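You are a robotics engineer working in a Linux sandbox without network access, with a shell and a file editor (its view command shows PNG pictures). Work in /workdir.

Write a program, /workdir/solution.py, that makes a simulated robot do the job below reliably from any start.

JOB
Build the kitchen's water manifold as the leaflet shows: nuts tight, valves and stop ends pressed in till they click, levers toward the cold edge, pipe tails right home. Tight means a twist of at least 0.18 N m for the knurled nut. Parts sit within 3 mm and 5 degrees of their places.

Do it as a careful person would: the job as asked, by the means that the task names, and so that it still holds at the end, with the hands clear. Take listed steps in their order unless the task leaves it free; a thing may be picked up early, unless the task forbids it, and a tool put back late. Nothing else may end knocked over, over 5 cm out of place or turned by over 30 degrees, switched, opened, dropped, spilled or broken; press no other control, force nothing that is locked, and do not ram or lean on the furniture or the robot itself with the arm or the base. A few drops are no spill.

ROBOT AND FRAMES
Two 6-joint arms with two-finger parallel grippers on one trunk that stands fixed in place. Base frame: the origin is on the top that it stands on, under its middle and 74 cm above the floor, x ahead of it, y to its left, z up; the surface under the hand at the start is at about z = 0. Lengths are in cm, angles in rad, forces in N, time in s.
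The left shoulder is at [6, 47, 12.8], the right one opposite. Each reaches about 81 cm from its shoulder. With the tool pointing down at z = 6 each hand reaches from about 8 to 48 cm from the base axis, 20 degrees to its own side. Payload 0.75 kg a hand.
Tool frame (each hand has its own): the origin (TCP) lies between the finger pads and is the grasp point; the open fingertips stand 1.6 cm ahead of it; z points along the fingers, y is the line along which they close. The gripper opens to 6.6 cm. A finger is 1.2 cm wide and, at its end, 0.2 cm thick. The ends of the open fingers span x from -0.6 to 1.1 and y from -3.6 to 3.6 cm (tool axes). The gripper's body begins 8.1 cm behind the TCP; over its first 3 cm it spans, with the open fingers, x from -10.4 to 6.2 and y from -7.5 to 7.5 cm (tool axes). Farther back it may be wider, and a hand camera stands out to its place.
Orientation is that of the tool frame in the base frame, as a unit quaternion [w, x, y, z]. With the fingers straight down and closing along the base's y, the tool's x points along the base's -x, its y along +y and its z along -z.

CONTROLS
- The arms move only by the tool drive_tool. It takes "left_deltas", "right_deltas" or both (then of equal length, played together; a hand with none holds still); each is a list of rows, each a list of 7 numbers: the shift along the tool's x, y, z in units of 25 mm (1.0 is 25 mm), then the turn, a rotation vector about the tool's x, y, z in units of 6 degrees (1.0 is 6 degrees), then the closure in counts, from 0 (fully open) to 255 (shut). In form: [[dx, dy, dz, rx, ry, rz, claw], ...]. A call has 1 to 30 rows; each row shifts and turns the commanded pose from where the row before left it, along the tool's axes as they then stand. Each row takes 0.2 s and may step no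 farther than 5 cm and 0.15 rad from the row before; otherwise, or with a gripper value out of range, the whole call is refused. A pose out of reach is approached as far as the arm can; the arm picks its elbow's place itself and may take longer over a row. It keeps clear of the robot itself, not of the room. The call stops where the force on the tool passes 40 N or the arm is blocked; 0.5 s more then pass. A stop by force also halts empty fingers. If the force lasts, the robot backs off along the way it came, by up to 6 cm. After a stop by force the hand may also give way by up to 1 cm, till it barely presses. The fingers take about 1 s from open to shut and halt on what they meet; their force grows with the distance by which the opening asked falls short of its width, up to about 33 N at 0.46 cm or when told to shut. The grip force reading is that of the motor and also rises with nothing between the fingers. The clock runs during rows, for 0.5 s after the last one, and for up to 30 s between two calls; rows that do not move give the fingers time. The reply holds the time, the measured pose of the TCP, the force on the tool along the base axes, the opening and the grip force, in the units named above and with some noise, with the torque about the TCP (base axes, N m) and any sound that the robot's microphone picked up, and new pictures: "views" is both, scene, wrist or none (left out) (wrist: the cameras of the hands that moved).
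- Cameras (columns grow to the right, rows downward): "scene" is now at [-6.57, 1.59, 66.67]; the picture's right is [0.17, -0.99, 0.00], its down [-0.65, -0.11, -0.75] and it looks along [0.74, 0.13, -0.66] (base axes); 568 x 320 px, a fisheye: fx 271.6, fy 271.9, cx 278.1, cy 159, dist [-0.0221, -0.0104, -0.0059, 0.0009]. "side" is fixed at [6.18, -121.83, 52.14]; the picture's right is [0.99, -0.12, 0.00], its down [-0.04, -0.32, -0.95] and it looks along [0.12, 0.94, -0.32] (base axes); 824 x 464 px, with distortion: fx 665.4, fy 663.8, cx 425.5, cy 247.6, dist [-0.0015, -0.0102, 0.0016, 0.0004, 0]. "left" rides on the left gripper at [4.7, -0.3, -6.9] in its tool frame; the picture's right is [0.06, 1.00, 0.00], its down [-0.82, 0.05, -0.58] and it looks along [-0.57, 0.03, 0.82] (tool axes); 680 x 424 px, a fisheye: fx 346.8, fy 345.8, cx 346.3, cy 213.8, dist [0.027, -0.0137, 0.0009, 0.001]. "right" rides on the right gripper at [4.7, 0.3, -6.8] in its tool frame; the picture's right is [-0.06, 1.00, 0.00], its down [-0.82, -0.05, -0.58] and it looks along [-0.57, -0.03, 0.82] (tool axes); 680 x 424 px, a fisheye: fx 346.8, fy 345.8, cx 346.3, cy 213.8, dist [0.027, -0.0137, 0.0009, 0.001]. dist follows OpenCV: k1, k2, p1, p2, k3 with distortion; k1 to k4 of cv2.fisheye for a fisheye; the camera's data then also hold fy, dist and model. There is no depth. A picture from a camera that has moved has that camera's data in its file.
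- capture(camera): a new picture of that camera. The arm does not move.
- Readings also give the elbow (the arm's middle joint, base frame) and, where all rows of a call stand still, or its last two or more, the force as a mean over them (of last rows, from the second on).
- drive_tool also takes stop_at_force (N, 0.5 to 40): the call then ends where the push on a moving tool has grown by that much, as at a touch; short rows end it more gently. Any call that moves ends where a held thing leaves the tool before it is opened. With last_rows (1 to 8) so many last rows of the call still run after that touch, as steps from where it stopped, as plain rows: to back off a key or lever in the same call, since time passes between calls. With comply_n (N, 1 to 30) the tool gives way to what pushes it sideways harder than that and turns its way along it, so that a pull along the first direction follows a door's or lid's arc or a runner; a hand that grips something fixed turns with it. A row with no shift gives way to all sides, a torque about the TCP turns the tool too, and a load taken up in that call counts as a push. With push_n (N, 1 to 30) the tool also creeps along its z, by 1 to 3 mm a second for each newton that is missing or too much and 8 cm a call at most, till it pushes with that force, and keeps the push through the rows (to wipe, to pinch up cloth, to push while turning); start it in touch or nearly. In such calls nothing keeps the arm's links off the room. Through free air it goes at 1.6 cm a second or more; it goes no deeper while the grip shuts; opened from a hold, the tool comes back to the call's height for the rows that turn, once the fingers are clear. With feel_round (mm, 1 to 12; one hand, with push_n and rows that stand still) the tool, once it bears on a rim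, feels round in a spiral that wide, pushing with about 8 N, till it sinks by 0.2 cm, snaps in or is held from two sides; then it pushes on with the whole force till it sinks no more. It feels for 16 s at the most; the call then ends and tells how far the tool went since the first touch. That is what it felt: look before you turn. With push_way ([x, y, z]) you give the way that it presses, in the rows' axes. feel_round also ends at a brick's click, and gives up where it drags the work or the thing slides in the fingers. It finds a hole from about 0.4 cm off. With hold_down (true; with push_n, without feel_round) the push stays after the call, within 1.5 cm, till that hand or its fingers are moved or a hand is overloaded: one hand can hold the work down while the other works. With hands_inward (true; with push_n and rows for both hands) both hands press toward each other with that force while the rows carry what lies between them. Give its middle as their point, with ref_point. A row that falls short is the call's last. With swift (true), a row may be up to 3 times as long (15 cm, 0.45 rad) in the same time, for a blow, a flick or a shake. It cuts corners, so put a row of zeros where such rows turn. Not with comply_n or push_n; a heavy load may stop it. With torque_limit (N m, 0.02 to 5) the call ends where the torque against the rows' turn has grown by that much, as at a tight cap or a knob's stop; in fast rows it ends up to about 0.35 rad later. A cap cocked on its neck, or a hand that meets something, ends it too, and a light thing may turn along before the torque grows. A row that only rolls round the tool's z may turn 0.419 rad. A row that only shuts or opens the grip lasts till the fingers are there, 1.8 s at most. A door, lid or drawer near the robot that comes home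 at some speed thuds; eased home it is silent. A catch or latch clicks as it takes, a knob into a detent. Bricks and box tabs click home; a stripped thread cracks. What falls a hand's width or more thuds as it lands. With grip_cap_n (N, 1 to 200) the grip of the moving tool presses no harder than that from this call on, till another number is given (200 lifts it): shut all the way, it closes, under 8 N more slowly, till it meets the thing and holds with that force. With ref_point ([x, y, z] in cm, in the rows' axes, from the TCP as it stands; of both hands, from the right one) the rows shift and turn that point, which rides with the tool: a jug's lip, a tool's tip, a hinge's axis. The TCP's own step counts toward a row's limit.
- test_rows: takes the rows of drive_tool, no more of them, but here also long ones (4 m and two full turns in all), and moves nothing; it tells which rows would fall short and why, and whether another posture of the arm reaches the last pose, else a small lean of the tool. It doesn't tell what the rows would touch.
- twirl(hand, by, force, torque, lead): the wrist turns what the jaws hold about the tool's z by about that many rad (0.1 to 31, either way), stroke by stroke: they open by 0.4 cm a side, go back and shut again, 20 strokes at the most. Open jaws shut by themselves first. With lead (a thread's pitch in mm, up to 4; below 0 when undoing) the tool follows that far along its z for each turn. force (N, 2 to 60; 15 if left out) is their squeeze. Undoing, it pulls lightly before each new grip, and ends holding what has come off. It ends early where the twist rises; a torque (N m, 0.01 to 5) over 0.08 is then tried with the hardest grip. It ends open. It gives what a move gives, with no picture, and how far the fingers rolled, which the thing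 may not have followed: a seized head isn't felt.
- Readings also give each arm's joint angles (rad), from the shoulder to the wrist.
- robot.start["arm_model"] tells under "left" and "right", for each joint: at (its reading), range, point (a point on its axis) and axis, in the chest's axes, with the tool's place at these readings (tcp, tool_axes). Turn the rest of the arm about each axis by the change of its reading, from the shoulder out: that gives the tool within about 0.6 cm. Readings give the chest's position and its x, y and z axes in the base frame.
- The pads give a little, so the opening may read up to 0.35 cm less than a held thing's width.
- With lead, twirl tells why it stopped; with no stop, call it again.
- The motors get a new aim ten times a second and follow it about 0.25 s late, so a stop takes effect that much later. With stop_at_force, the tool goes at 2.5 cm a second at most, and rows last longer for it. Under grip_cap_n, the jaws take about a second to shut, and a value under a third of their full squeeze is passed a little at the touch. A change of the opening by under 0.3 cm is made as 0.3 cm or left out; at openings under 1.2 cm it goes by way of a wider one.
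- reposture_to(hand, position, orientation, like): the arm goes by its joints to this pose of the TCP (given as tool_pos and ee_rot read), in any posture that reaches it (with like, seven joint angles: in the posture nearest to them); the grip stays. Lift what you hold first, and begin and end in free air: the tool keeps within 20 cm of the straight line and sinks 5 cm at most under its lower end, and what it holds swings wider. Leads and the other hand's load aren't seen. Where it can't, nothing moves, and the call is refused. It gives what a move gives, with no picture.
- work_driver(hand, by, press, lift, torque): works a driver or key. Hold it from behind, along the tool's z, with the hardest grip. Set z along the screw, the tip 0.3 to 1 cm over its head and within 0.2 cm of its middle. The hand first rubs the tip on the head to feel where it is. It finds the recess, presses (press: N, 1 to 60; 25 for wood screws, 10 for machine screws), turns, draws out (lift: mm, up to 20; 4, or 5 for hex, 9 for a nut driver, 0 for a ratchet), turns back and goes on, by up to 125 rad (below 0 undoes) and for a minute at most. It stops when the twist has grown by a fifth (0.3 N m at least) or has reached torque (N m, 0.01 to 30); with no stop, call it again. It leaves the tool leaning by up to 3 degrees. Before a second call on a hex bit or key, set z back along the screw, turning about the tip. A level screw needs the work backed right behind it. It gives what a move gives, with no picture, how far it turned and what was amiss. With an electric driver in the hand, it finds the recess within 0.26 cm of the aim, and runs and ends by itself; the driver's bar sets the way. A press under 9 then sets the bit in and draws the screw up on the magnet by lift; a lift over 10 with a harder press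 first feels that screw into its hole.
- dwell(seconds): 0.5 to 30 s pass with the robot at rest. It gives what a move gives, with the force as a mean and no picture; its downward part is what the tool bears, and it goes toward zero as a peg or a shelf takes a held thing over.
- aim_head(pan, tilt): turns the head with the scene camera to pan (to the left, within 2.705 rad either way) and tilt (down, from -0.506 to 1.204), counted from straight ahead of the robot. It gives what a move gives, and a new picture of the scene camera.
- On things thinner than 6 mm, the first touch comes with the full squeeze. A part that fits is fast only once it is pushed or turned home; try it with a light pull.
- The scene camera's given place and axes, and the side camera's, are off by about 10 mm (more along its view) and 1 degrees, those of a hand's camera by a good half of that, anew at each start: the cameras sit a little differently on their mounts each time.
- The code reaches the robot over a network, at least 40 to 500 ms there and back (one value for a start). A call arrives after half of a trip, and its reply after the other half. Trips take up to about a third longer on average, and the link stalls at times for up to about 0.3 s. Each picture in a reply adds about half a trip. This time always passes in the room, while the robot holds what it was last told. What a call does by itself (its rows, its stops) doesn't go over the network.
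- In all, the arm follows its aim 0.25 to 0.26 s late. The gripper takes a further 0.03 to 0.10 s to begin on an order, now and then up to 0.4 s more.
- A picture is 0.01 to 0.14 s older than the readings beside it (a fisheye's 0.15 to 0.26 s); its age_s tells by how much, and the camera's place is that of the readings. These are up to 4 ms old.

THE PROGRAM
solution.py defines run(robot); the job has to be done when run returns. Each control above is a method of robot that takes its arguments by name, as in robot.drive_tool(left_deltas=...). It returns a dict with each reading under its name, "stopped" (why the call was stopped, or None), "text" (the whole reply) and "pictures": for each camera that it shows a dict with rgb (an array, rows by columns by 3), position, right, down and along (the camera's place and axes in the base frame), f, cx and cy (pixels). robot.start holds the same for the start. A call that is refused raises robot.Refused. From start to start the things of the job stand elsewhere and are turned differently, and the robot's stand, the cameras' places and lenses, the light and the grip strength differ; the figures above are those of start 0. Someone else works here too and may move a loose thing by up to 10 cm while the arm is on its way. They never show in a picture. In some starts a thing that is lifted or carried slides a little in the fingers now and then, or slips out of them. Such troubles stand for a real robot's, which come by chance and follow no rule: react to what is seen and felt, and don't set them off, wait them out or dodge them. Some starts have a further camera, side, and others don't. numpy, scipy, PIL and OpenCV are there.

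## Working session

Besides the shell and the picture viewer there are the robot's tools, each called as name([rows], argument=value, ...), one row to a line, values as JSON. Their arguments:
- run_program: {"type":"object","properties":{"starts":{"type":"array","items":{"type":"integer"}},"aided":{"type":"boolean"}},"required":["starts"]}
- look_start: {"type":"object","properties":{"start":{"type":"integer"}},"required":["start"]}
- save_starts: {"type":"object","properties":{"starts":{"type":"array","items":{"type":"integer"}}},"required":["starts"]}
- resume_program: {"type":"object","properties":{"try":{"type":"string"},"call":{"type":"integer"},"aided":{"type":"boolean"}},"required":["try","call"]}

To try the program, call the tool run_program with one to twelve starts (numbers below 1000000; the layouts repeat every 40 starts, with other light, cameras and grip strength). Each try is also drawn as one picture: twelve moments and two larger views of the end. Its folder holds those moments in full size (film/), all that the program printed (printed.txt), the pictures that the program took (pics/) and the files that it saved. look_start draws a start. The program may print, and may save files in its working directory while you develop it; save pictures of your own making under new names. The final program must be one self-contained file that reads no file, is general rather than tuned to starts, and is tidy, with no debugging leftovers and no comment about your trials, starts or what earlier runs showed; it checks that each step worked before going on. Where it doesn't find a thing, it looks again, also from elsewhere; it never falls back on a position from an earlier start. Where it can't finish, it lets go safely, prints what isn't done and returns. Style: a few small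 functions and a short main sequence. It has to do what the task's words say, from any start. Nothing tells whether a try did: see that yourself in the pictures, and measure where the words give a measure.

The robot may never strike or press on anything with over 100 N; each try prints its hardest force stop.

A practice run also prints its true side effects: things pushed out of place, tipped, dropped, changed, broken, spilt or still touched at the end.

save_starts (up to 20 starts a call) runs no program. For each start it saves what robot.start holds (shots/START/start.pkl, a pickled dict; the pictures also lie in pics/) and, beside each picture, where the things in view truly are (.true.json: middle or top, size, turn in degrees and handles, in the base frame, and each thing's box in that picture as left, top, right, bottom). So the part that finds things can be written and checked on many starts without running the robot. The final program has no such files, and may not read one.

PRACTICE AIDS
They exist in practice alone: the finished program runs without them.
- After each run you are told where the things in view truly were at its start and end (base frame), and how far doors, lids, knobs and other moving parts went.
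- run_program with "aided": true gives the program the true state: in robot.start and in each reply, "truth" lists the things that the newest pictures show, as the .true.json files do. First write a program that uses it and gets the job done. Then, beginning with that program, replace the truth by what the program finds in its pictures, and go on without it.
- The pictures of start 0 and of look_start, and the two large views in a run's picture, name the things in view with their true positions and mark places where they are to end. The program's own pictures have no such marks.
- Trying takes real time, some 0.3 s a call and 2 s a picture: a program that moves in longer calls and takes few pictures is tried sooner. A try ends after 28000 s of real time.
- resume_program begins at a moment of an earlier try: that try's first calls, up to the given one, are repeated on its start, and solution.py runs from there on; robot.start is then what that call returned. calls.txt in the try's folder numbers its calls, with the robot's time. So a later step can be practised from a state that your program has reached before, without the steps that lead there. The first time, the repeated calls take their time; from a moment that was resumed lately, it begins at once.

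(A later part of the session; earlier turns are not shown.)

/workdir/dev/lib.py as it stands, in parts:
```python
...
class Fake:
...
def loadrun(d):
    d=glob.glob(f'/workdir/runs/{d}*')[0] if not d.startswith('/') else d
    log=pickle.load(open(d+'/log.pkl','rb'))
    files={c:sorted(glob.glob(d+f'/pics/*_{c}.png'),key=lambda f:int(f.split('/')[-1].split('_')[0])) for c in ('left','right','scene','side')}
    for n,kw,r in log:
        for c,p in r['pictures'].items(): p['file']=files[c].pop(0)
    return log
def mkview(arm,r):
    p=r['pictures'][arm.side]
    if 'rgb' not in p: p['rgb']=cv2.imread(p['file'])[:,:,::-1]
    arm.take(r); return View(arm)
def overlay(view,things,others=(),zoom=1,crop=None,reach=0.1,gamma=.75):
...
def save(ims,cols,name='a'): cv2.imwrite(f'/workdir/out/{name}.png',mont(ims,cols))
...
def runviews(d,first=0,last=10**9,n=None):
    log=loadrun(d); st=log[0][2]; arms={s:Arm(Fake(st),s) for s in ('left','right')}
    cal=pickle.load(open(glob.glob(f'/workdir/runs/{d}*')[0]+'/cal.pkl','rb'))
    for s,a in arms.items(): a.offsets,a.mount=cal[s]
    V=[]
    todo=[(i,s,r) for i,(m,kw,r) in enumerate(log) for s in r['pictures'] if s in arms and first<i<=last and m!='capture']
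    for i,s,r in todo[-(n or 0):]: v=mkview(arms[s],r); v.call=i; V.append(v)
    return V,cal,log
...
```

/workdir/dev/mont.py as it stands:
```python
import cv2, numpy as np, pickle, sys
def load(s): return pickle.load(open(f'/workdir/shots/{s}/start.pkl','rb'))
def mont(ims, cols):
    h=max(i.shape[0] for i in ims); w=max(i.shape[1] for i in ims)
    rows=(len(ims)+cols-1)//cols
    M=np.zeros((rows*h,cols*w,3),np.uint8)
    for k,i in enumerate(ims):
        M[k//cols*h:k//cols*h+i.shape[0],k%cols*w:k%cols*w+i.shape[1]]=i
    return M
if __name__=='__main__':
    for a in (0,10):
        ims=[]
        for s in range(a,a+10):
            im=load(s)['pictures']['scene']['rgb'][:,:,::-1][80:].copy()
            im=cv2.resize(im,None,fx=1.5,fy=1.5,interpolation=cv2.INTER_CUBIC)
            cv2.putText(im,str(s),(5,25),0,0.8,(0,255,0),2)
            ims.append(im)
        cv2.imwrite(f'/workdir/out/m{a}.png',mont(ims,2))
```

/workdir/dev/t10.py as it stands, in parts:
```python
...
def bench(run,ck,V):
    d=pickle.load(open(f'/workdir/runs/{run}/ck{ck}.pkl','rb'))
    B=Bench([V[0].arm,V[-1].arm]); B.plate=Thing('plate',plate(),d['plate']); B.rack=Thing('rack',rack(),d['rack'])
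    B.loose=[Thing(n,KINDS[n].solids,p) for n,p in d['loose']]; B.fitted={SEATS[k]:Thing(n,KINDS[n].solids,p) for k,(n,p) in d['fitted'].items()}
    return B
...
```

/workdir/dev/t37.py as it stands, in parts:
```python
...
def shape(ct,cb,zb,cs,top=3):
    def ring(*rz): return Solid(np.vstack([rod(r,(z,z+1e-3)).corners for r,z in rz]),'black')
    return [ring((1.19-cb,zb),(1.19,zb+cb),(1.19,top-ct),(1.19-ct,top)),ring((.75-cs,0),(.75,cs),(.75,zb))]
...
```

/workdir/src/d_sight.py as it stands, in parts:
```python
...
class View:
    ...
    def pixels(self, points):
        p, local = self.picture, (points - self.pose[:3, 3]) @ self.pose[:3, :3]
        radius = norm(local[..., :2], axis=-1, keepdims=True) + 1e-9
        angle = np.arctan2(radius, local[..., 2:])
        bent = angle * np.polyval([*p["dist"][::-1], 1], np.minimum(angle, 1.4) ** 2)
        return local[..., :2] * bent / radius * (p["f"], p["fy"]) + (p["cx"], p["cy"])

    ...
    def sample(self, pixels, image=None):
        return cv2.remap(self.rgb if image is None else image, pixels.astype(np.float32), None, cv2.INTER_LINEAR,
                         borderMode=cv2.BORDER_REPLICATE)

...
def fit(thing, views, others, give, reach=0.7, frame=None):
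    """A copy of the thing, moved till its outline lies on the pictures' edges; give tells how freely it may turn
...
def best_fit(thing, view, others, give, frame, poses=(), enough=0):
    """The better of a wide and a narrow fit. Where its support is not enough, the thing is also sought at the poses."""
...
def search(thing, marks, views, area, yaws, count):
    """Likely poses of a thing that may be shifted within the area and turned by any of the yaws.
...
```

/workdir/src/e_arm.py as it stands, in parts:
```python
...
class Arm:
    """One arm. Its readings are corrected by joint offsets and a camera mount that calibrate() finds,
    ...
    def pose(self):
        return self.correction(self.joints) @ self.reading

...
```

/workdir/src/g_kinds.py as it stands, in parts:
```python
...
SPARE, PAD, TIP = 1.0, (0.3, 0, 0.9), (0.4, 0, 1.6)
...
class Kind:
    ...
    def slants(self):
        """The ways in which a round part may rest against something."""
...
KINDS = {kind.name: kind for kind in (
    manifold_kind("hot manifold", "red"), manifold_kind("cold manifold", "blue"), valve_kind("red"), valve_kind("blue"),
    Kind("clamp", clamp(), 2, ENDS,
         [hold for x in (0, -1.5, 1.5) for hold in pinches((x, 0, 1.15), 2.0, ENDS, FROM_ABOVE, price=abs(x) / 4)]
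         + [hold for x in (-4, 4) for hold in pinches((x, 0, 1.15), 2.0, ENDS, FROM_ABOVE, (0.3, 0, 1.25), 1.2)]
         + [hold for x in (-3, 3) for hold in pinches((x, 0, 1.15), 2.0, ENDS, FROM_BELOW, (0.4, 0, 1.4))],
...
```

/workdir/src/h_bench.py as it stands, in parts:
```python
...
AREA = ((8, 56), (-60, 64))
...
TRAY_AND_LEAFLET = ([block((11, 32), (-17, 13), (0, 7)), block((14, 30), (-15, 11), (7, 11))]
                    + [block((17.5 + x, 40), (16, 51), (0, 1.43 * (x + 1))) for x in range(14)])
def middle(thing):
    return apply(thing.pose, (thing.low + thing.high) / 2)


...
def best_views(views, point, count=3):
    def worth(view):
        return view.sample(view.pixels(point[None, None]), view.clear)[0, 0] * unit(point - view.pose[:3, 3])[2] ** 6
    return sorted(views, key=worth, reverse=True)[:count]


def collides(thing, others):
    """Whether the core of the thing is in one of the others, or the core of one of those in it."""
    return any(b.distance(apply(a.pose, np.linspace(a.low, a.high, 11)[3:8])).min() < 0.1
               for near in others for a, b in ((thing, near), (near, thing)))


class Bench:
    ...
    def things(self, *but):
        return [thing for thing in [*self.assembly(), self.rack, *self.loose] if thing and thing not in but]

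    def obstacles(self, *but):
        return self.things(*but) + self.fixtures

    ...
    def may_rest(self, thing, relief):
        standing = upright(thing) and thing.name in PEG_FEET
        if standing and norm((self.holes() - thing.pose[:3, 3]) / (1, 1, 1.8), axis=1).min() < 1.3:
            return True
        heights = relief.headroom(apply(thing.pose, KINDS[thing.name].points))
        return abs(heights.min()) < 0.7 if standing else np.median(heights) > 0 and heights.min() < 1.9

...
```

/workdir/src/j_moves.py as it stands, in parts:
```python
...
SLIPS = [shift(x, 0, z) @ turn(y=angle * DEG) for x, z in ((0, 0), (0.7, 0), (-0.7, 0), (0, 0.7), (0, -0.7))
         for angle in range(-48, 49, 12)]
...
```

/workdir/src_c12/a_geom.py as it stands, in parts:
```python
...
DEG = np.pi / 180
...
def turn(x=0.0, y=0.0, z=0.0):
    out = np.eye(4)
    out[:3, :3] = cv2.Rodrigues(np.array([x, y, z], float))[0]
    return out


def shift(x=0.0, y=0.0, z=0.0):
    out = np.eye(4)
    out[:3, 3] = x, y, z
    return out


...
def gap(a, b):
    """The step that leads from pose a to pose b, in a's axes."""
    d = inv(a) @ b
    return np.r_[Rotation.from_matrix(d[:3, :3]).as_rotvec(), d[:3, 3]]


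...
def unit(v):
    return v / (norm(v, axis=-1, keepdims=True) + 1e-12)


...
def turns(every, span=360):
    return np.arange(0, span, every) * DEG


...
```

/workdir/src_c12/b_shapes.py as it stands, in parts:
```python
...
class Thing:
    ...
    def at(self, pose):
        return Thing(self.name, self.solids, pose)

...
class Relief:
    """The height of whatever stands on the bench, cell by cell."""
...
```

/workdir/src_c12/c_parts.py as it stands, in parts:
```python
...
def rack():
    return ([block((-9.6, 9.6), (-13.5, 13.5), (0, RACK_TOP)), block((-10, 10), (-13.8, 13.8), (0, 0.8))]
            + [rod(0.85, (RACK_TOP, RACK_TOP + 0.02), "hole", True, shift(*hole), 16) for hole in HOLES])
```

resume_program(try="032_start233", call=846)

```text
start 233: the program ran to its end; ended at 2360 s after 255 calls; force stops 0; side effects: none; picture: runs/035_start233/film.png
truly, at the start (base frame, cm): manifold wall plate middle [26.3, 10.6, 2.7], turned -10.0 degrees; hot manifold middle [30.3, 46.5, 3.4], turned -88.0 degrees; cold manifold middle [22.8, 40.7, 3.4], turned -93.0 degrees; pipe tail middle [31.5, -27.9, 4.3], turned 180.0 degrees; pipe tail middle [31.5, -33.3, 4.3], turned 180.0 degrees; pipe tail middle [37.9, -11.7, 4.3], turned 180.0 degrees; pipe tail middle [37.9, -17.1, 4.3], turned 180.0 degrees; pipe tail middle [37.9, -22.5, 4.3], turned 180.0 degrees; pipe tail middle [37.9, -27.9, 4.3], turned 180.0 degrees; bridge clamp middle [37.6, 30.0, 1.1], turned -91.0 degrees; bridge clamp middle [43.7, 44.3, 1.5], turned 64.0 degrees; red stem valve middle [24.5, -11.7, 4.2], turned -90.0 degrees; red stem valve middle [24.5, -17.1, 4.2], turned -90.0 degrees; red stem valve middle [24.5, -22.5, 4.2], turned -90.0 degrees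; stop end middle [25.1, -27.9, 2.7], turned 180.0 degrees; blue stem valve middle [28.2, -39.0, 1.1], turned 130.0 degrees
truly, at the end (base frame, cm): manifold wall plate middle [26.2, 10.6, 2.7], turned -10.0 degrees; hot manifold middle [25.4, 14.8, 3.6], turned -10.0 degrees; cold manifold middle [24.0, 6.9, 3.5], turned -10.0 degrees; pipe tail middle [31.5, -27.9, 4.3], turned 180.0 degrees; pipe tail middle [31.5, -33.3, 4.3], turned 180.0 degrees; pipe tail middle [37.9, -11.7, 4.3], turned 180.0 degrees; pipe tail middle [37.9, -17.1, 4.3], turned 180.0 degrees; pipe tail middle [37.9, -22.5, 4.3], turned 180.0 degrees; pipe tail middle [37.9, -27.9, 4.3], turned 180.0 degrees; bridge clamp middle [15.7, 12.4, 3.8], turned -99.0 degrees; bridge clamp middle [36.9, 8.7, 3.8], turned -100.0 degrees; red stem valve middle [29.2, 13.6, 7.3], turned -11.0 degrees; red stem valve middle [24.5, 14.4, 7.4], turned -9.0 degrees; red stem valve middle [19.8, 15.2, 7.3], turned -9.0 degrees; stop end middle [25.1, -27.9, 2.7], turned 180.0 degrees; blue stem valve middle [23.1, 6.5, 7.3], turned -10.0 degrees
calls 255 cpu 483
```

```bash
cd /workdir; grep -vE "settle|cand|travel" runs/035_start233/notes.txt | cut -c1-150 | head -90
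```

```text
889 SURVEY missing {}
889 checkpoint 11 t=1899 cpu=204
889 plan blue valve 2.15 right lean 7.83 [18.64  8.08  4.29] False
892   spot blue valve 0.89 100 [-0.52 -0.21  0.59 -0.03  0.04  0.13]
892   lever 0.7 0.03 0.4
896   gripped 2.51 [-0.24  0.14 -0.15  0.02 -0.   -0.08] [-0.08  0.06  0.06 -0.04 -0.09 -0.  ] [-3.4 -4.9  1.5]
899   held 0.7 130 [  0.12 -12.08   0.11  -0.46   0.02   0.75]
899   lever 0.37 0.0 0.37
899 MISHAP the blue valve has slid in the fingers
899 checkpoint 11 t=1954 cpu=218
903 plan blue valve 0.95 right lean 20.05 [18.64  8.08  4.29] False
905   held 0.67 133 [-0.03 -1.31  0.06 -0.05 -0.01  0.06]
905   lever 0.39 0.0 0.39
905   locate plate 0.84 402 [ 0.3   0.08  0.05 -0.03  0.04  0.02] [-0.02  0.04]
905   mouth 0.68 36 [ 0.04 -0.07 -0.  ]
907   held 0.62 133 [ 0.16 -0.88 -0.21  0.04  0.03 -0.08]
907   lever 0.39 0.0 0.39
907   locate plate 0.69 535 [ 0.21  0.08  0.02 -0.01  0.01 -0.05] [-0.01  0.01]
907   mouth 0.0 0 [ 0.  0. -0.]
915   lower 0.0 [ 0.24  0.17 -0.07 -0.02  0.04  1.72] [-0.3  1.2  3.6] 
916   lower 0.0 [ 0.55  0.09 -0.01  0.    0.16  1.6 ] [0.1 3.6 8.5] 
917   lower 0.0 [ 0.74 -0.07  0.16  0.05  0.22  1.59] [ 0.8  6.4 11.1] 
918   lower 8.0 [ 0.66 -0.11  0.03  0.06  0.22  1.59] [-0.1 -2.2  9.3] 
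919   lower 12.0 [ 0.66 -0.11  0.03  0.08  0.23  1.58] [ 1.1  2.1 16.7] 
922   held 0.61 137 [ 0.13 -0.76 -0.32  0.01 -0.01 -0.07]
922   lever 0.4 0.0 0.4
922   locate plate 0.71 524 [ 0.22  0.1  -0.04 -0.02 -0.02 -0.01] [-0.02 -0.02]
922   mouth 0.0 0 [ 0.  0. -0.]
936   lower 0.0 [ 0.07 -0.48  0.08  0.12  0.17  1.52] [ 1.4  3.9 10.2] 
937   lower 0.0 [ 0.29 -0.64  0.14  0.17  0.24  1.51] [ 1.6  5.  12.5] 
940   held 0.64 127 [ 0.09 -1.44  0.5   0.04  0.   -0.03]
940   lever 0.33 0.0 0.33
940   locate plate 0.71 536 [ 0.27  0.09  0.03  0.02 -0.01 -0.01] [ 0.02 -0.01]
940   mouth 0.0 0 [0. 0. 0.]
942   lower 0.0 [ 0.33 -0.53  0.36  0.15  0.19  1.47] [3.  9.9 9.5] 
943   lower 0.0 [ 0.63 -0.6   0.42  0.19  0.24  1.45] [ 0.9  3.7 11.2] 
944   lower 8.0 [ 0.69 -0.7   0.41  0.21  0.25  1.45] [-0.9 -0.5 12.2] 
947   held 0.64 133 [ 0.04  0.79 -0.01  0.06 -0.01 -0.1 ]
947   lever 0.4 0.0 0.4
947   locate plate 0.71 533 [ 0.34  0.13 -0.06 -0.06  0.04 -0.02] [-0.05  0.04]
947   mouth 0.0 0 [0. 0. 0.]
955   lower 0.0 [ 0.37 -0.1   0.13 -0.    0.1   1.57] [1.3 4.1 8.2] 
956   lower 0.0 [ 0.4  -0.2   0.24  0.02  0.15  1.56] [0.6 2.4 9.4] 
957   lower 8.0 [ 0.51 -0.41  0.27  0.07  0.18  1.52] [ 0.1 -4.   9.3] 
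958   lower 12.0 [ 0.55 -0.27  0.29  0.08  0.19  1.52] [ 0.2 -3.1 14.3] 
961   held 0.68 131 [ 0.08  0.04  0.43  0.08  0.   -0.09]
961   lever 0.4 0.0 0.4
961   locate plate 0.71 536 [ 0.27  0.09  0.05  0.05 -0.03 -0.01] [ 0.05 -0.03]
961   mouth 0.0 0 [0. 0. 0.]
966   lower 0.0 [ 0.63 -0.59  0.41  0.24  0.28  1.42] [ 1.   9.8 15.3] 
967   lower 8.0 [ 0.65 -0.55  0.28  0.27  0.31  1.41] [-0.7 -3.1  9. ] 
968   lower 12.0 [ 0.65 -0.55  0.28  0.28  0.3   1.41] [ 0.5 -5.1 10.1] 
969   lower 16.0 [ 0.69 -0.53  0.07  0.29  0.29  1.4 ] [ 0.9  3.  17.6] 
972   held 0.71 127 [-0.02  0.53  0.17  0.05 -0.03  0.05]
972   lever 0.4 0.0 0.4
972   locate plate 0.68 534 [ 0.3   0.04  0.01  0.01  0.02 -0.04] [0.01 0.02]
972   mouth 0.0 0 [0. 0. 0.]
980   lower 0.0 [ 0.25 -0.06 -0.13  0.03  0.03  1.47] [-0.6  2.5  5.4] 
981   lower 0.0 [ 0.64 -0.4   0.21  0.14  0.21  1.44] [-0.9  4.1 12.1] 
984   held 0.76 130 [-0.02  0.54 -0.14  0.01 -0.02  0.05]
984   lever 0.4 0.0 0.4
984   locate plate 0.73 517 [ 0.27  0.05 -0.03 -0.    0.   -0.03] [-0.  0.]
984   mouth 0.0 0 [0. 0. 0.]
986   lower 0.0 [-0.28  0.01  0.06  0.02 -0.01  1.4 ] [-0.7  1.2 10.2] 
987   lower 0.0 [ 0.51 -0.48  0.24  0.26  0.25  1.28] [ 2.7  9.2 14.9] 
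988   lower 8.0 [ 0.48 -0.49  0.35  0.27  0.25  1.28] [-0.6 -2.1  9.9] 
989   lower 12.0 [ 0.5  -0.48  0.23  0.28  0.25  1.28] [-0.6 -1.7 14.4] 
992   held 0.8 129 [ 0.07  0.61  0.07 -0.04 -0.    0.14]
992   lever 0.4 0.0 0.4
992   locate plate 0.71 510 [ 0.33  0.12  0.02 -0.01 -0.01  0.03] [-0.01 -0.01]
992   mouth 0.0 0 [ 0.  0. -0.]
997   lower 0.0 [ 0.26  0.05  0.21 -0.07  0.03  1.38] [0.5 1.8 4. ] 
998   lower 0.0 [ 0.21  0.16  0.27 -0.1   0.02  0.79] [0.2 1.7 4.1] 
999   lower 0.0 [ 0.21  0.19  0.33 -0.12 -0.01  0.18] [0.7 1.7 4.8] 
1000   lower 0.0 [ 0.42 -0.21  0.48 -0.06  0.12  0.12] [-1.  -4.   7.7] 
1001   lower 8.0 [ 0.59 -0.24  0.39 -0.05  0.15  0.13] [-1.  -2.5 10.1] 
1002   lower 12.0 [ 0.59 -0.24  0.39 -0.05  0.15  0.13] [-0.9 -5.4 10.7] 
1003   lower 16.0 [ 0.42 -0.21  0.48 -0.05  0.13  0.12] [ 0.3  1.9 18.9] 
1004   held 0.81 122 [ 0.09  1.    0.1  -0.08  0.    0.19]
1004   lever 0.4 0.0 0.4
1005   poke 19.0 [-0.04  0.08  0.1 ] [ 1.9  8.3 22.1] False held
1006   poke 22.0 [-0.04  0.07  0.11] [ 1.2  1.4 19.6] False held
1007   poke 25.0 [-0.02  0.06  0.1 ] [ 0.5  6.  25.2] False held
1008   poke 28.0 [-0.01  0.05  0.1 ] [ 3.1 14.2 31.1] False held
1012   locate plate 0.78 540 [0.43 0.09 0.04 0.02 0.02 0.02] [0.02 0.02]
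1012 MISHAP the blue valve is not in its seat
1012 checkpoint 11 t=2110 cpu=257
1056 SURVEY missing {'blue valve': 1}
1056 checkpoint 11 t=2211 cpu=453
1056 MISHAP no blue valve is to be had
```

```bash
cd /workdir/dev; cat > t6r.py <<'E'
from lib import *
# t6r.py RUN n0 calls : wrist pictures of a resumed run
run,n0=sys.argv[1],int(sys.argv[2]); log=loadrun(run); ims=[]
for c in map(int,sys.argv[3:]):
    for s,p in log[c-n0][2]['pictures'].items():
        im=cv2.imread(p['file'])[40:400,130:560].copy(); cv2.putText(im,f'{c} {s}',(5,20),0,.6,(0,255,0),2); ims.append(im)
save(ims,3)
E
ls ../runs/035_start233/pics | head -3; python3 t6r.py 035_start233 846 892 899 905 907 992 1004 1012
```

```text
1005_right.json
1005_right.png
1012_right.json
```

View /workdir/out/a.png

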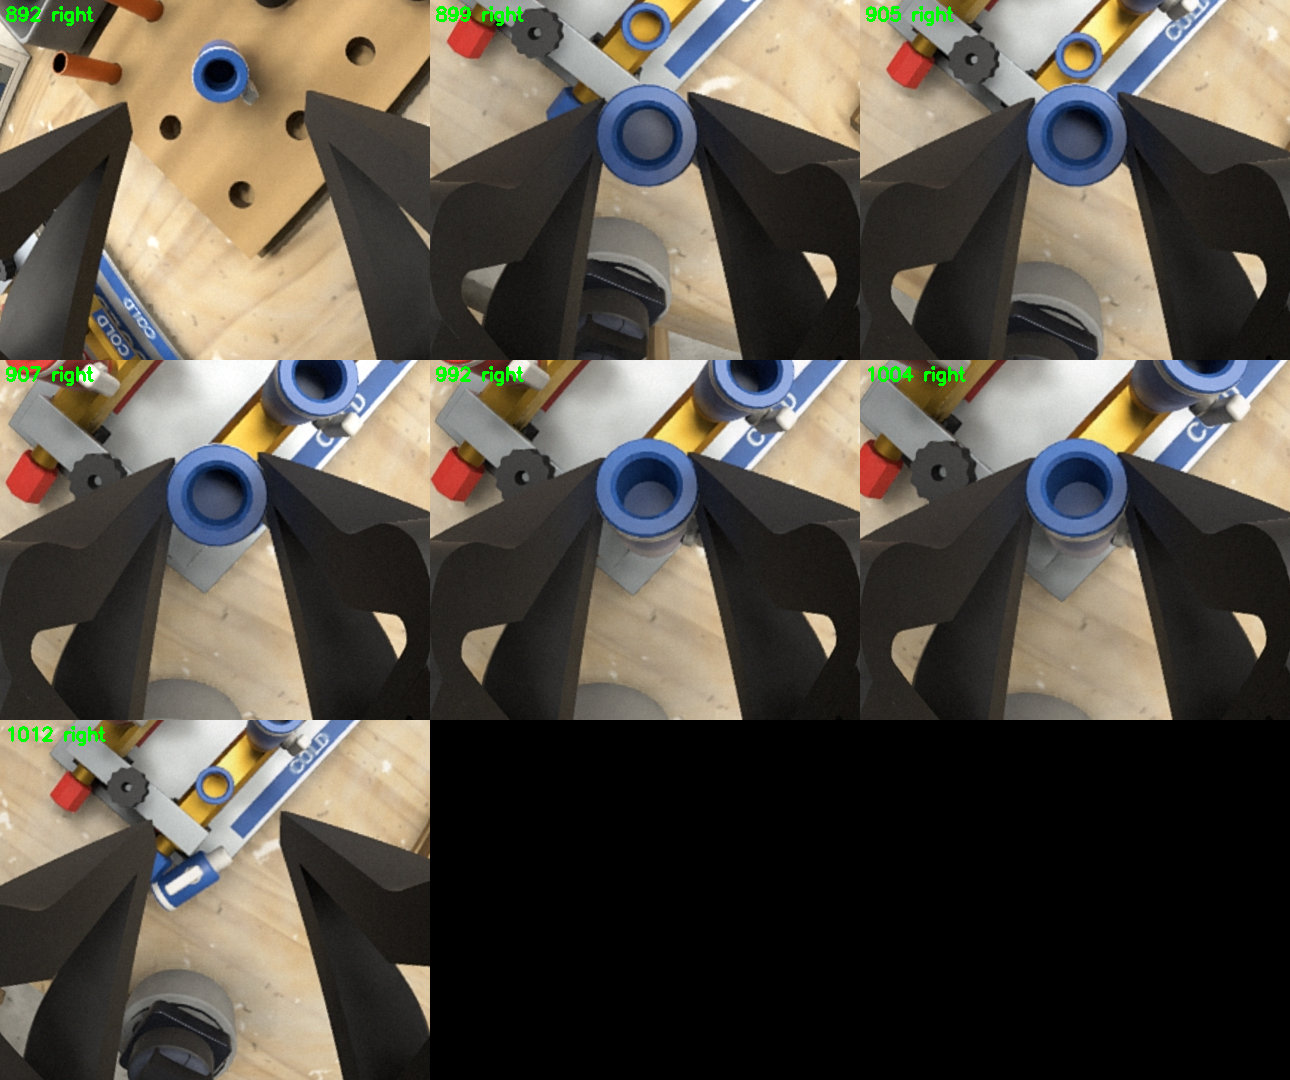

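```bash
cd /workdir/dev; cat > t79.py <<'E'
from t10 import *
import lib; lib.note=lambda *a:None
run,n0,ck=sys.argv[1],int(sys.argv[2]),int(sys.argv[3]); log=loadrun(run); arms={s:Arm(Fake(log[0][2]),s) for s in('left','right')}; cal=pickle.load(open(f'/workdir/runs/{run}/cal.pkl','rb'))
for s,a in arms.items(): a.offsets,a.mount=cal[s]
d=pickle.load(open(f'/workdir/runs/{run}/ck{ck}.pkl','rb')); ims=[]
for c in map(int,sys.argv[4:]):
    r=log[c-n0][2]; s=list(r['pictures'])[0]; v=mkview(arms[s],r); B=bench(run,ck,[v]); a=d['arms'][s=='right']; part=B.loose[a['held']]
    part.pose=v.tool@inv(a['hold']); pad=v.tool@shift(*PAD); give=(0.01,0.04,0.02,0.3,0.05,0.3)
    near=best_fit(part,v,B.things(part),give,pad); F=[fit(part.at(p),[v],B.things(part),give,.7,pad) for p in pad@SLIPS@inv(pad)@part.pose]
    T=lambda s:'%.0f:%.2f/%d'%(gap(pad,s.pose@inv(part.pose)@pad)[1]/DEG,s.support,s.seen)
    best={}
    for f in F:
        k=round(gap(pad,f.pose@inv(part.pose)@pad)[1]/DEG/6); best[k]=max(best.get(k,f),f,key=lambda s:s.support)
    print(c,'near',T(near),'|',' '.join(T(best[k]) for k in sorted(best)))
    ims+=[overlay(v,[x],B.things(part),3,(420,420)) for x in (near,max(F,key=lambda s:(2*s.support-1)*s.seen))]
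save(ims,4)
E
OMP_NUM_THREADS=1 python3 t79.py 035_start233 846 899 899 907 947 972 992 1004
```

```text
899 near -0:0.69/129 | -46:0.31/190 -43:0.37/208 -35:0.48/193 -21:0.57/144 -19:0.47/149 -12:0.66/122 -1:0.72/126 9:0.57/166 17:0.45/178 23:0.17/171 30:0.35/181 36:0.30/182 40:0.22/178 49:0.23/173
907 near -1:0.58/134 | -46:0.37/188 -43:0.36/200 -34:0.41/173 -33:0.45/185 -23:0.54/157 -13:0.70/122 -1:0.72/141 9:0.56/176 10:0.55/166 19:0.40/179 24:0.17/176 33:0.28/191 33:0.29/185 46:0.19/193
947 near -0:0.71/135 | -50:0.38/201 -34:0.46/171 -32:0.38/184 -22:0.49/160 -12:0.63/122 -0:0.71/135 8:0.55/168 12:0.47/167 18:0.38/190 23:0.16/175 33:0.29/183 48:0.20/163
972 near -1:0.74/134 | -50:0.40/205 -44:0.35/179 -37:0.41/172 -33:0.38/185 -21:0.59/149 -21:0.57/143 -11:0.75/118 1:0.76/134 7:0.63/162 9:0.57/170 16:0.47/179 25:0.22/170 34:0.30/192 45:0.12/172 50:0.19/211
992 near 0:0.79/132 | -48:0.37/191 -37:0.40/170 -31:0.53/179 -22:0.70/156 -11:0.86/115 -0:0.79/128 9:0.61/163 10:0.58/166 17:0.43/180 23:0.18/180 32:0.33/168 37:0.25/170 46:0.23/198 52:0.17/179
1004 near 0:0.81/121 | -46:0.35/180 -37:0.34/166 -32:0.63/158 -23:0.64/149 -11:0.83/104 0:0.81/122 8:0.60/162 10:0.58/165 21:0.42/187 21:0.42/186 33:0.23/196 33:0.27/198 45:0.25/200 51:0.18/169
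```

View /workdir/out/a.png

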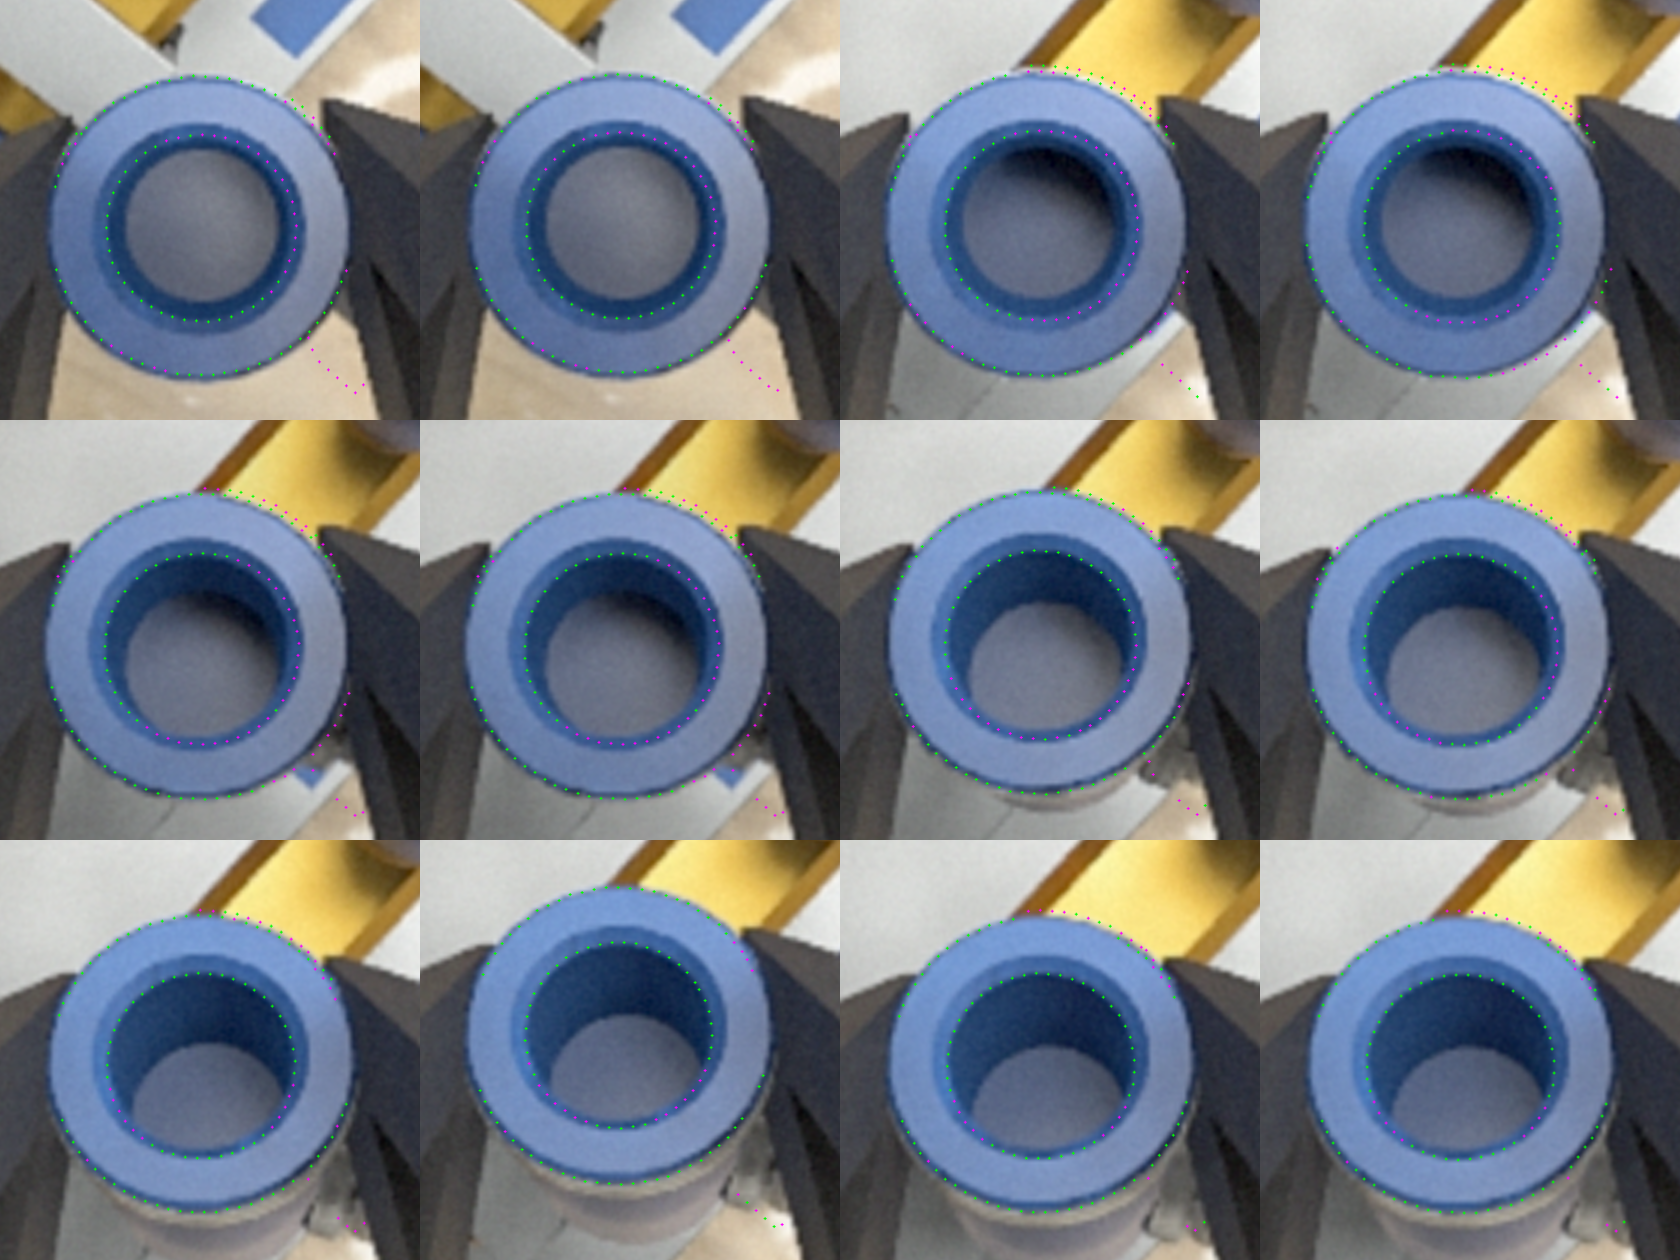

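```bash
cd /workdir/dev; cat > t80.py <<'E'
from t10 import *
import lib; lib.note=lambda *a:None
run,n0,ck=sys.argv[1],int(sys.argv[2]),int(sys.argv[3])
W=runviews(run,0,ck-n0,15)[0]; B=bench(run,ck,W); B.fixtures.append(Thing('b',TRAY_AND_LEAFLET,B.rack.pose)); B.failures=1
p=np.array([15.,4,1.3]); ims=[]
for v in best_views(W,p,6):
    c=v.pixels(p); im=cv2.resize(v.rgb[:,:,::-1].astype(np.uint8),None,fx=3,fy=3); im=cv2.getRectSubPix(im,(450,450),(float(c[0]*3),float(c[1]*3))); cv2.putText(im,'%d %.2f %.1f'%(v.call+n0,unit(p-v.pose[:3,3])[2],v.sample(c[None,None],v.clear)[0,0]),(5,20),0,.6,(0,255,0),2); ims.append(im)
save(ims,3)
kind=KINDS['blue valve']; relief=Relief(B.obstacles(*B.loose))
for rest in kind.rests[1:]+list(kind.slants())[2:5]:
    pose,marks,yaws=rest; shape=Thing(kind.name,kind.solids,pose)
    for k,(s,P) in enumerate(search(shape,marks,W,AREA,yaws,80)):
        g=shape.at(P)
        if norm(middle(g)-p)<5:
            S=[fit(g.at(g.pose@turn(z=r)),best_views(W,middle(g)),B.things(),(.2,.2,.3,1,1,.4),.7,shift(*middle(g))) for r in turns(60)]; f=max(S,key=lambda t:t.support)
            print(round(pose[2,2],2),k,'%.2f'%s,middle(g),g.pose[:3,2],B.may_rest(g,relief),collides(g,B.things(B.rack,B.plate)),'%.2f'%f.support,f.seen,middle(f),f.pose[:3,2],collides(f,B.things(B.rack,B.plate)))
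E
OMP_NUM_THREADS=1 python3 t80.py 035_start233 846 1056
```

```text
0.0 1 0.23 [19.38  4.44  1.12] [ 0.64 -0.77  0.  ] True False 0.24 73 [19.39  4.65  0.77] [ 0.7  -0.71  0.08] False
0.0 4 0.20 [11.02  5.58  1.12] [-0.17 -0.98  0.  ] True False 0.32 42 [11.64  5.43  1.  ] [-0.22 -0.98 -0.01] False
0.0 25 0.15 [18.09  3.29  1.12] [ 0.94 -0.34  0.  ] True False 0.30 141 [18.33  3.55  0.96] [ 0.93 -0.31  0.18] False
0.0 0 0.26 [11.04  6.34  1.12] [-0.34  0.94  0.  ] True False 0.34 75 [11.48  6.11  1.23] [-0.71  0.7  -0.04] False
0.0 4 0.20 [19.    4.73  1.12] [1. 0. 0.] True False 0.44 61 [18.99  4.7   0.99] [ 0.99  0.01 -0.11] False
0.0 5 0.20 [10.77  4.84  1.12] [0.17 0.98 0.  ] True False 0.38 51 [11.1   5.66  1.44] [ 0.29  0.94 -0.17] False
0.42 2 0.29 [10.92  6.13  1.95] [ 0.45 -0.78  0.42] True False 0.33 99 [11.25  6.43  2.29] [ 0.46 -0.75  0.47] False
0.42 6 0.26 [11.48  5.78  1.95] [-0.   -0.91  0.42] True False 0.31 76 [11.33  5.22  1.41] [ 0.1  -0.84  0.53] False
0.42 7 0.26 [12.03  6.52  1.95] [-0.91  0.    0.42] True False 0.66 75 [12.26  6.26  2.24] [-0.96  0.16  0.21] False
0.42 9 0.25 [12.02  6.72  1.95] [0.   0.91 0.42] True False 0.38 63 [11.88  6.36  1.94] [0.16 0.91 0.37] False
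0.42 12 0.24 [12.4   6.06  1.95] [-0.78  0.45  0.42] True False 0.44 57 [12.06  4.97  1.96] [-0.88  0.43  0.21] False
0.42 13 0.23 [11.71  6.44  1.95] [-0.64 -0.64  0.42] True False 0.38 58 [12.77  6.48  1.83] [-0.65 -0.63  0.41] False
0.42 15 0.22 [19.01  4.21  1.95] [0.88 0.23 0.42] True False 0.22 123 [19.09  4.5   2.39] [0.79 0.   0.62] False
0.42 18 0.21 [11.31  6.6   1.95] [0.45 0.78 0.42] True True 0.41 69 [11.28  6.85  2.02] [0.37 0.81 0.46] True
0.42 29 0.17 [12.33  5.62  1.95] [-0.45  0.78  0.42] True False 0.34 97 [12.2   5.32  2.21] [-0.52  0.75  0.41] False
0.42 31 0.17 [19.92  4.38  1.95] [ 0.45 -0.78  0.42] True False 0.28 90 [20.69  4.94  1.65] [ 0.54 -0.61  0.58] False
0.0 1 0.40 [12.02  6.75  1.27] [0. 1. 0.] True False 0.30 66 [11.33  6.44  1.17] [-0.04  1.   -0.04] False
0.0 2 0.38 [12.19  6.86  1.27] [-0.5   0.87  0.  ] True False 0.29 63 [11.66  6.85  1.23] [-0.48  0.88  0.04] True
0.0 4 0.37 [12.41  6.95  1.27] [-0.87  0.5   0.  ] True False 0.54 49 [13.1   6.67  1.39] [-0.89  0.43 -0.12] False
0.0 5 0.36 [11.09  6.55  1.27] [ 0.87 -0.5   0.  ] True False 0.42 83 [11.08  6.92  1.69] [ 0.84 -0.52  0.15] False
0.0 7 0.34 [11.45  6.84  1.27] [0.5  0.87 0.  ] True False 0.35 49 [11.62  6.48  1.31] [0.43 0.9  0.05] False
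0.0 9 0.32 [19.34  4.05  1.27] [ 0.87 -0.5   0.  ] True False 0.46 140 [19.21  4.36  2.15] [ 0.92 -0.32  0.21] False
0.0 10 0.32 [19.5   3.73  1.27] [1. 0. 0.] True False 0.49 89 [19.48  5.19  1.6 ] [ 0.99 -0.16  0.01] False
0.0 12 0.31 [11.25  5.74  1.27] [1. 0. 0.] True False 0.45 59 [11.27  5.81  1.44] [ 0.98  0.06 -0.2 ] False
0.0 13 0.30 [19.56  4.39  1.27] [ 0.5  -0.87  0.  ] True False 0.23 107 [20.09  4.88  1.17] [ 0.51 -0.86 -0.04] False
0.0 14 0.30 [12.25  7.27  1.27] [-1.  0.  0.] True False 0.48 51 [12.6   6.73  0.84] [-0.96  0.26  0.12] False
0.0 23 0.23 [12.47  5.29  1.27] [-0.26  0.97  0.  ] True False 0.27 97 [12.3   5.37  1.95] [-0.27  0.96  0.01] False
0.0 24 0.23 [11.53  5.96  1.27] [ 0.26 -0.97  0.  ] True False 0.34 69 [12.57  6.48  0.92] [ 0.39 -0.91 -0.11] False
0.0 26 0.22 [11.28  5.52  1.27] [0.26 0.97 0.  ] True False 0.23 56 [11.38  6.04  1.72] [ 0.3   0.95 -0.05] False
0.0 28 0.21 [18.75  5.02  1.27] [-1.  0.  0.] True False 0.40 62 [19.04  5.21  0.93] [-0.97 -0.04  0.22] False
0.0 29 0.21 [12.99  5.49  1.27] [-0.71  0.71  0.  ] True False 0.48 62 [12.53  5.45  1.32] [-0.88  0.47 -0.06] False
0.0 32 0.19 [18.91  4.7   1.27] [-0.87  0.5   0.  ] True False 0.51 46 [18.68  5.41  0.84] [-0.98  0.2  -0.01] False
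0.0 44 0.17 [17.81  4.89  1.27] [ 0.5  -0.87  0.  ] True False 0.24 79 [18.47  5.06  0.6 ] [ 0.36 -0.93  0.04] False
0.0 46 0.17 [10.49  5.26  1.27] [0.71 0.71 0.  ] True False 0.29 67 [9.8  5.51 1.67] [ 0.65  0.76 -0.03] False
-0.42 3 0.29 [12.29  5.51  2.42] [-0.23  0.88 -0.42] True False 0.28 80 [12.16  5.19  3.05] [-0.41  0.76 -0.51] False
-0.42 5 0.27 [19.67  4.63  2.42] [ 0.45 -0.78 -0.42] True False 0.22 96 [20.32  4.6   2.54] [ 0.38 -0.82 -0.43] False
-0.42 7 0.26 [12.44  6.04  2.42] [-0.64  0.64 -0.42] True False 0.60 65 [12.62  6.13  2.29] [-0.84  0.51 -0.16] False
-0.42 8 0.26 [11.22  5.49  2.42] [ 0.91  0.   -0.42] True False 0.55 50 [10.98  5.8   2.04] [ 0.92 -0.04 -0.4 ] False
-0.42 9 0.25 [11.7   5.25  2.42] [ 0.23  0.88 -0.42] True False 0.32 61 [11.56  5.53  2.49] [ 0.42  0.83 -0.36] False
-0.42 11 0.25 [11.62  5.17  2.42] [ 0.78  0.45 -0.42] True False 0.46 51 [10.97  6.3   2.48] [ 0.86  0.18 -0.47] False
-0.42 12 0.24 [11.1   5.94  2.42] [ 0.78 -0.45 -0.42] True False 0.63 85 [11.47  6.16  2.7 ] [ 0.97 -0.17 -0.19] False
-0.42 15 0.22 [19.35  4.44  2.42] [ 0.78 -0.45 -0.42] True False 0.33 74 [19.85  5.56  2.74] [ 0.76 -0.51 -0.4 ] True
-0.42 17 0.21 [11.17  6.38  2.42] [ 0.45 -0.78 -0.42] True False 0.36 80 [11.51  6.3   2.53] [ 0.46 -0.77 -0.43] False
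-0.42 18 0.21 [12.5   6.45  2.42] [-0.88  0.23 -0.42] True False 0.42 64 [12.51  5.43  1.95] [-0.91  0.31 -0.28] False
-0.42 20 0.20 [11.77  7.22  2.42] [ 0.    0.91 -0.42] True False 0.28 67 [11.22  7.4   2.69] [ 0.19  0.92 -0.34] True
-0.42 22 0.18 [18.99  5.29  2.42] [-0.88 -0.23 -0.42] True False 0.25 97 [19.05  5.    3.23] [-0.82 -0.18 -0.54] False
-0.42 28 0.17 [13.33  4.62  2.42] [-0.45  0.78 -0.42] True False 0.29 93 [12.67  4.92  3.14] [-0.45  0.73 -0.51] False
-0.42 30 0.16 [11.48  7.03  2.42] [-0.   -0.91 -0.42] True False 0.35 95 [12.31  6.81  3.08] [ 0.03 -0.88 -0.47] False
-0.42 32 0.16 [19.47  3.98  2.42] [ 0.91  0.   -0.42] True False 0.52 121 [19.54  3.9   2.63] [ 0.9   0.17 -0.41] False
```

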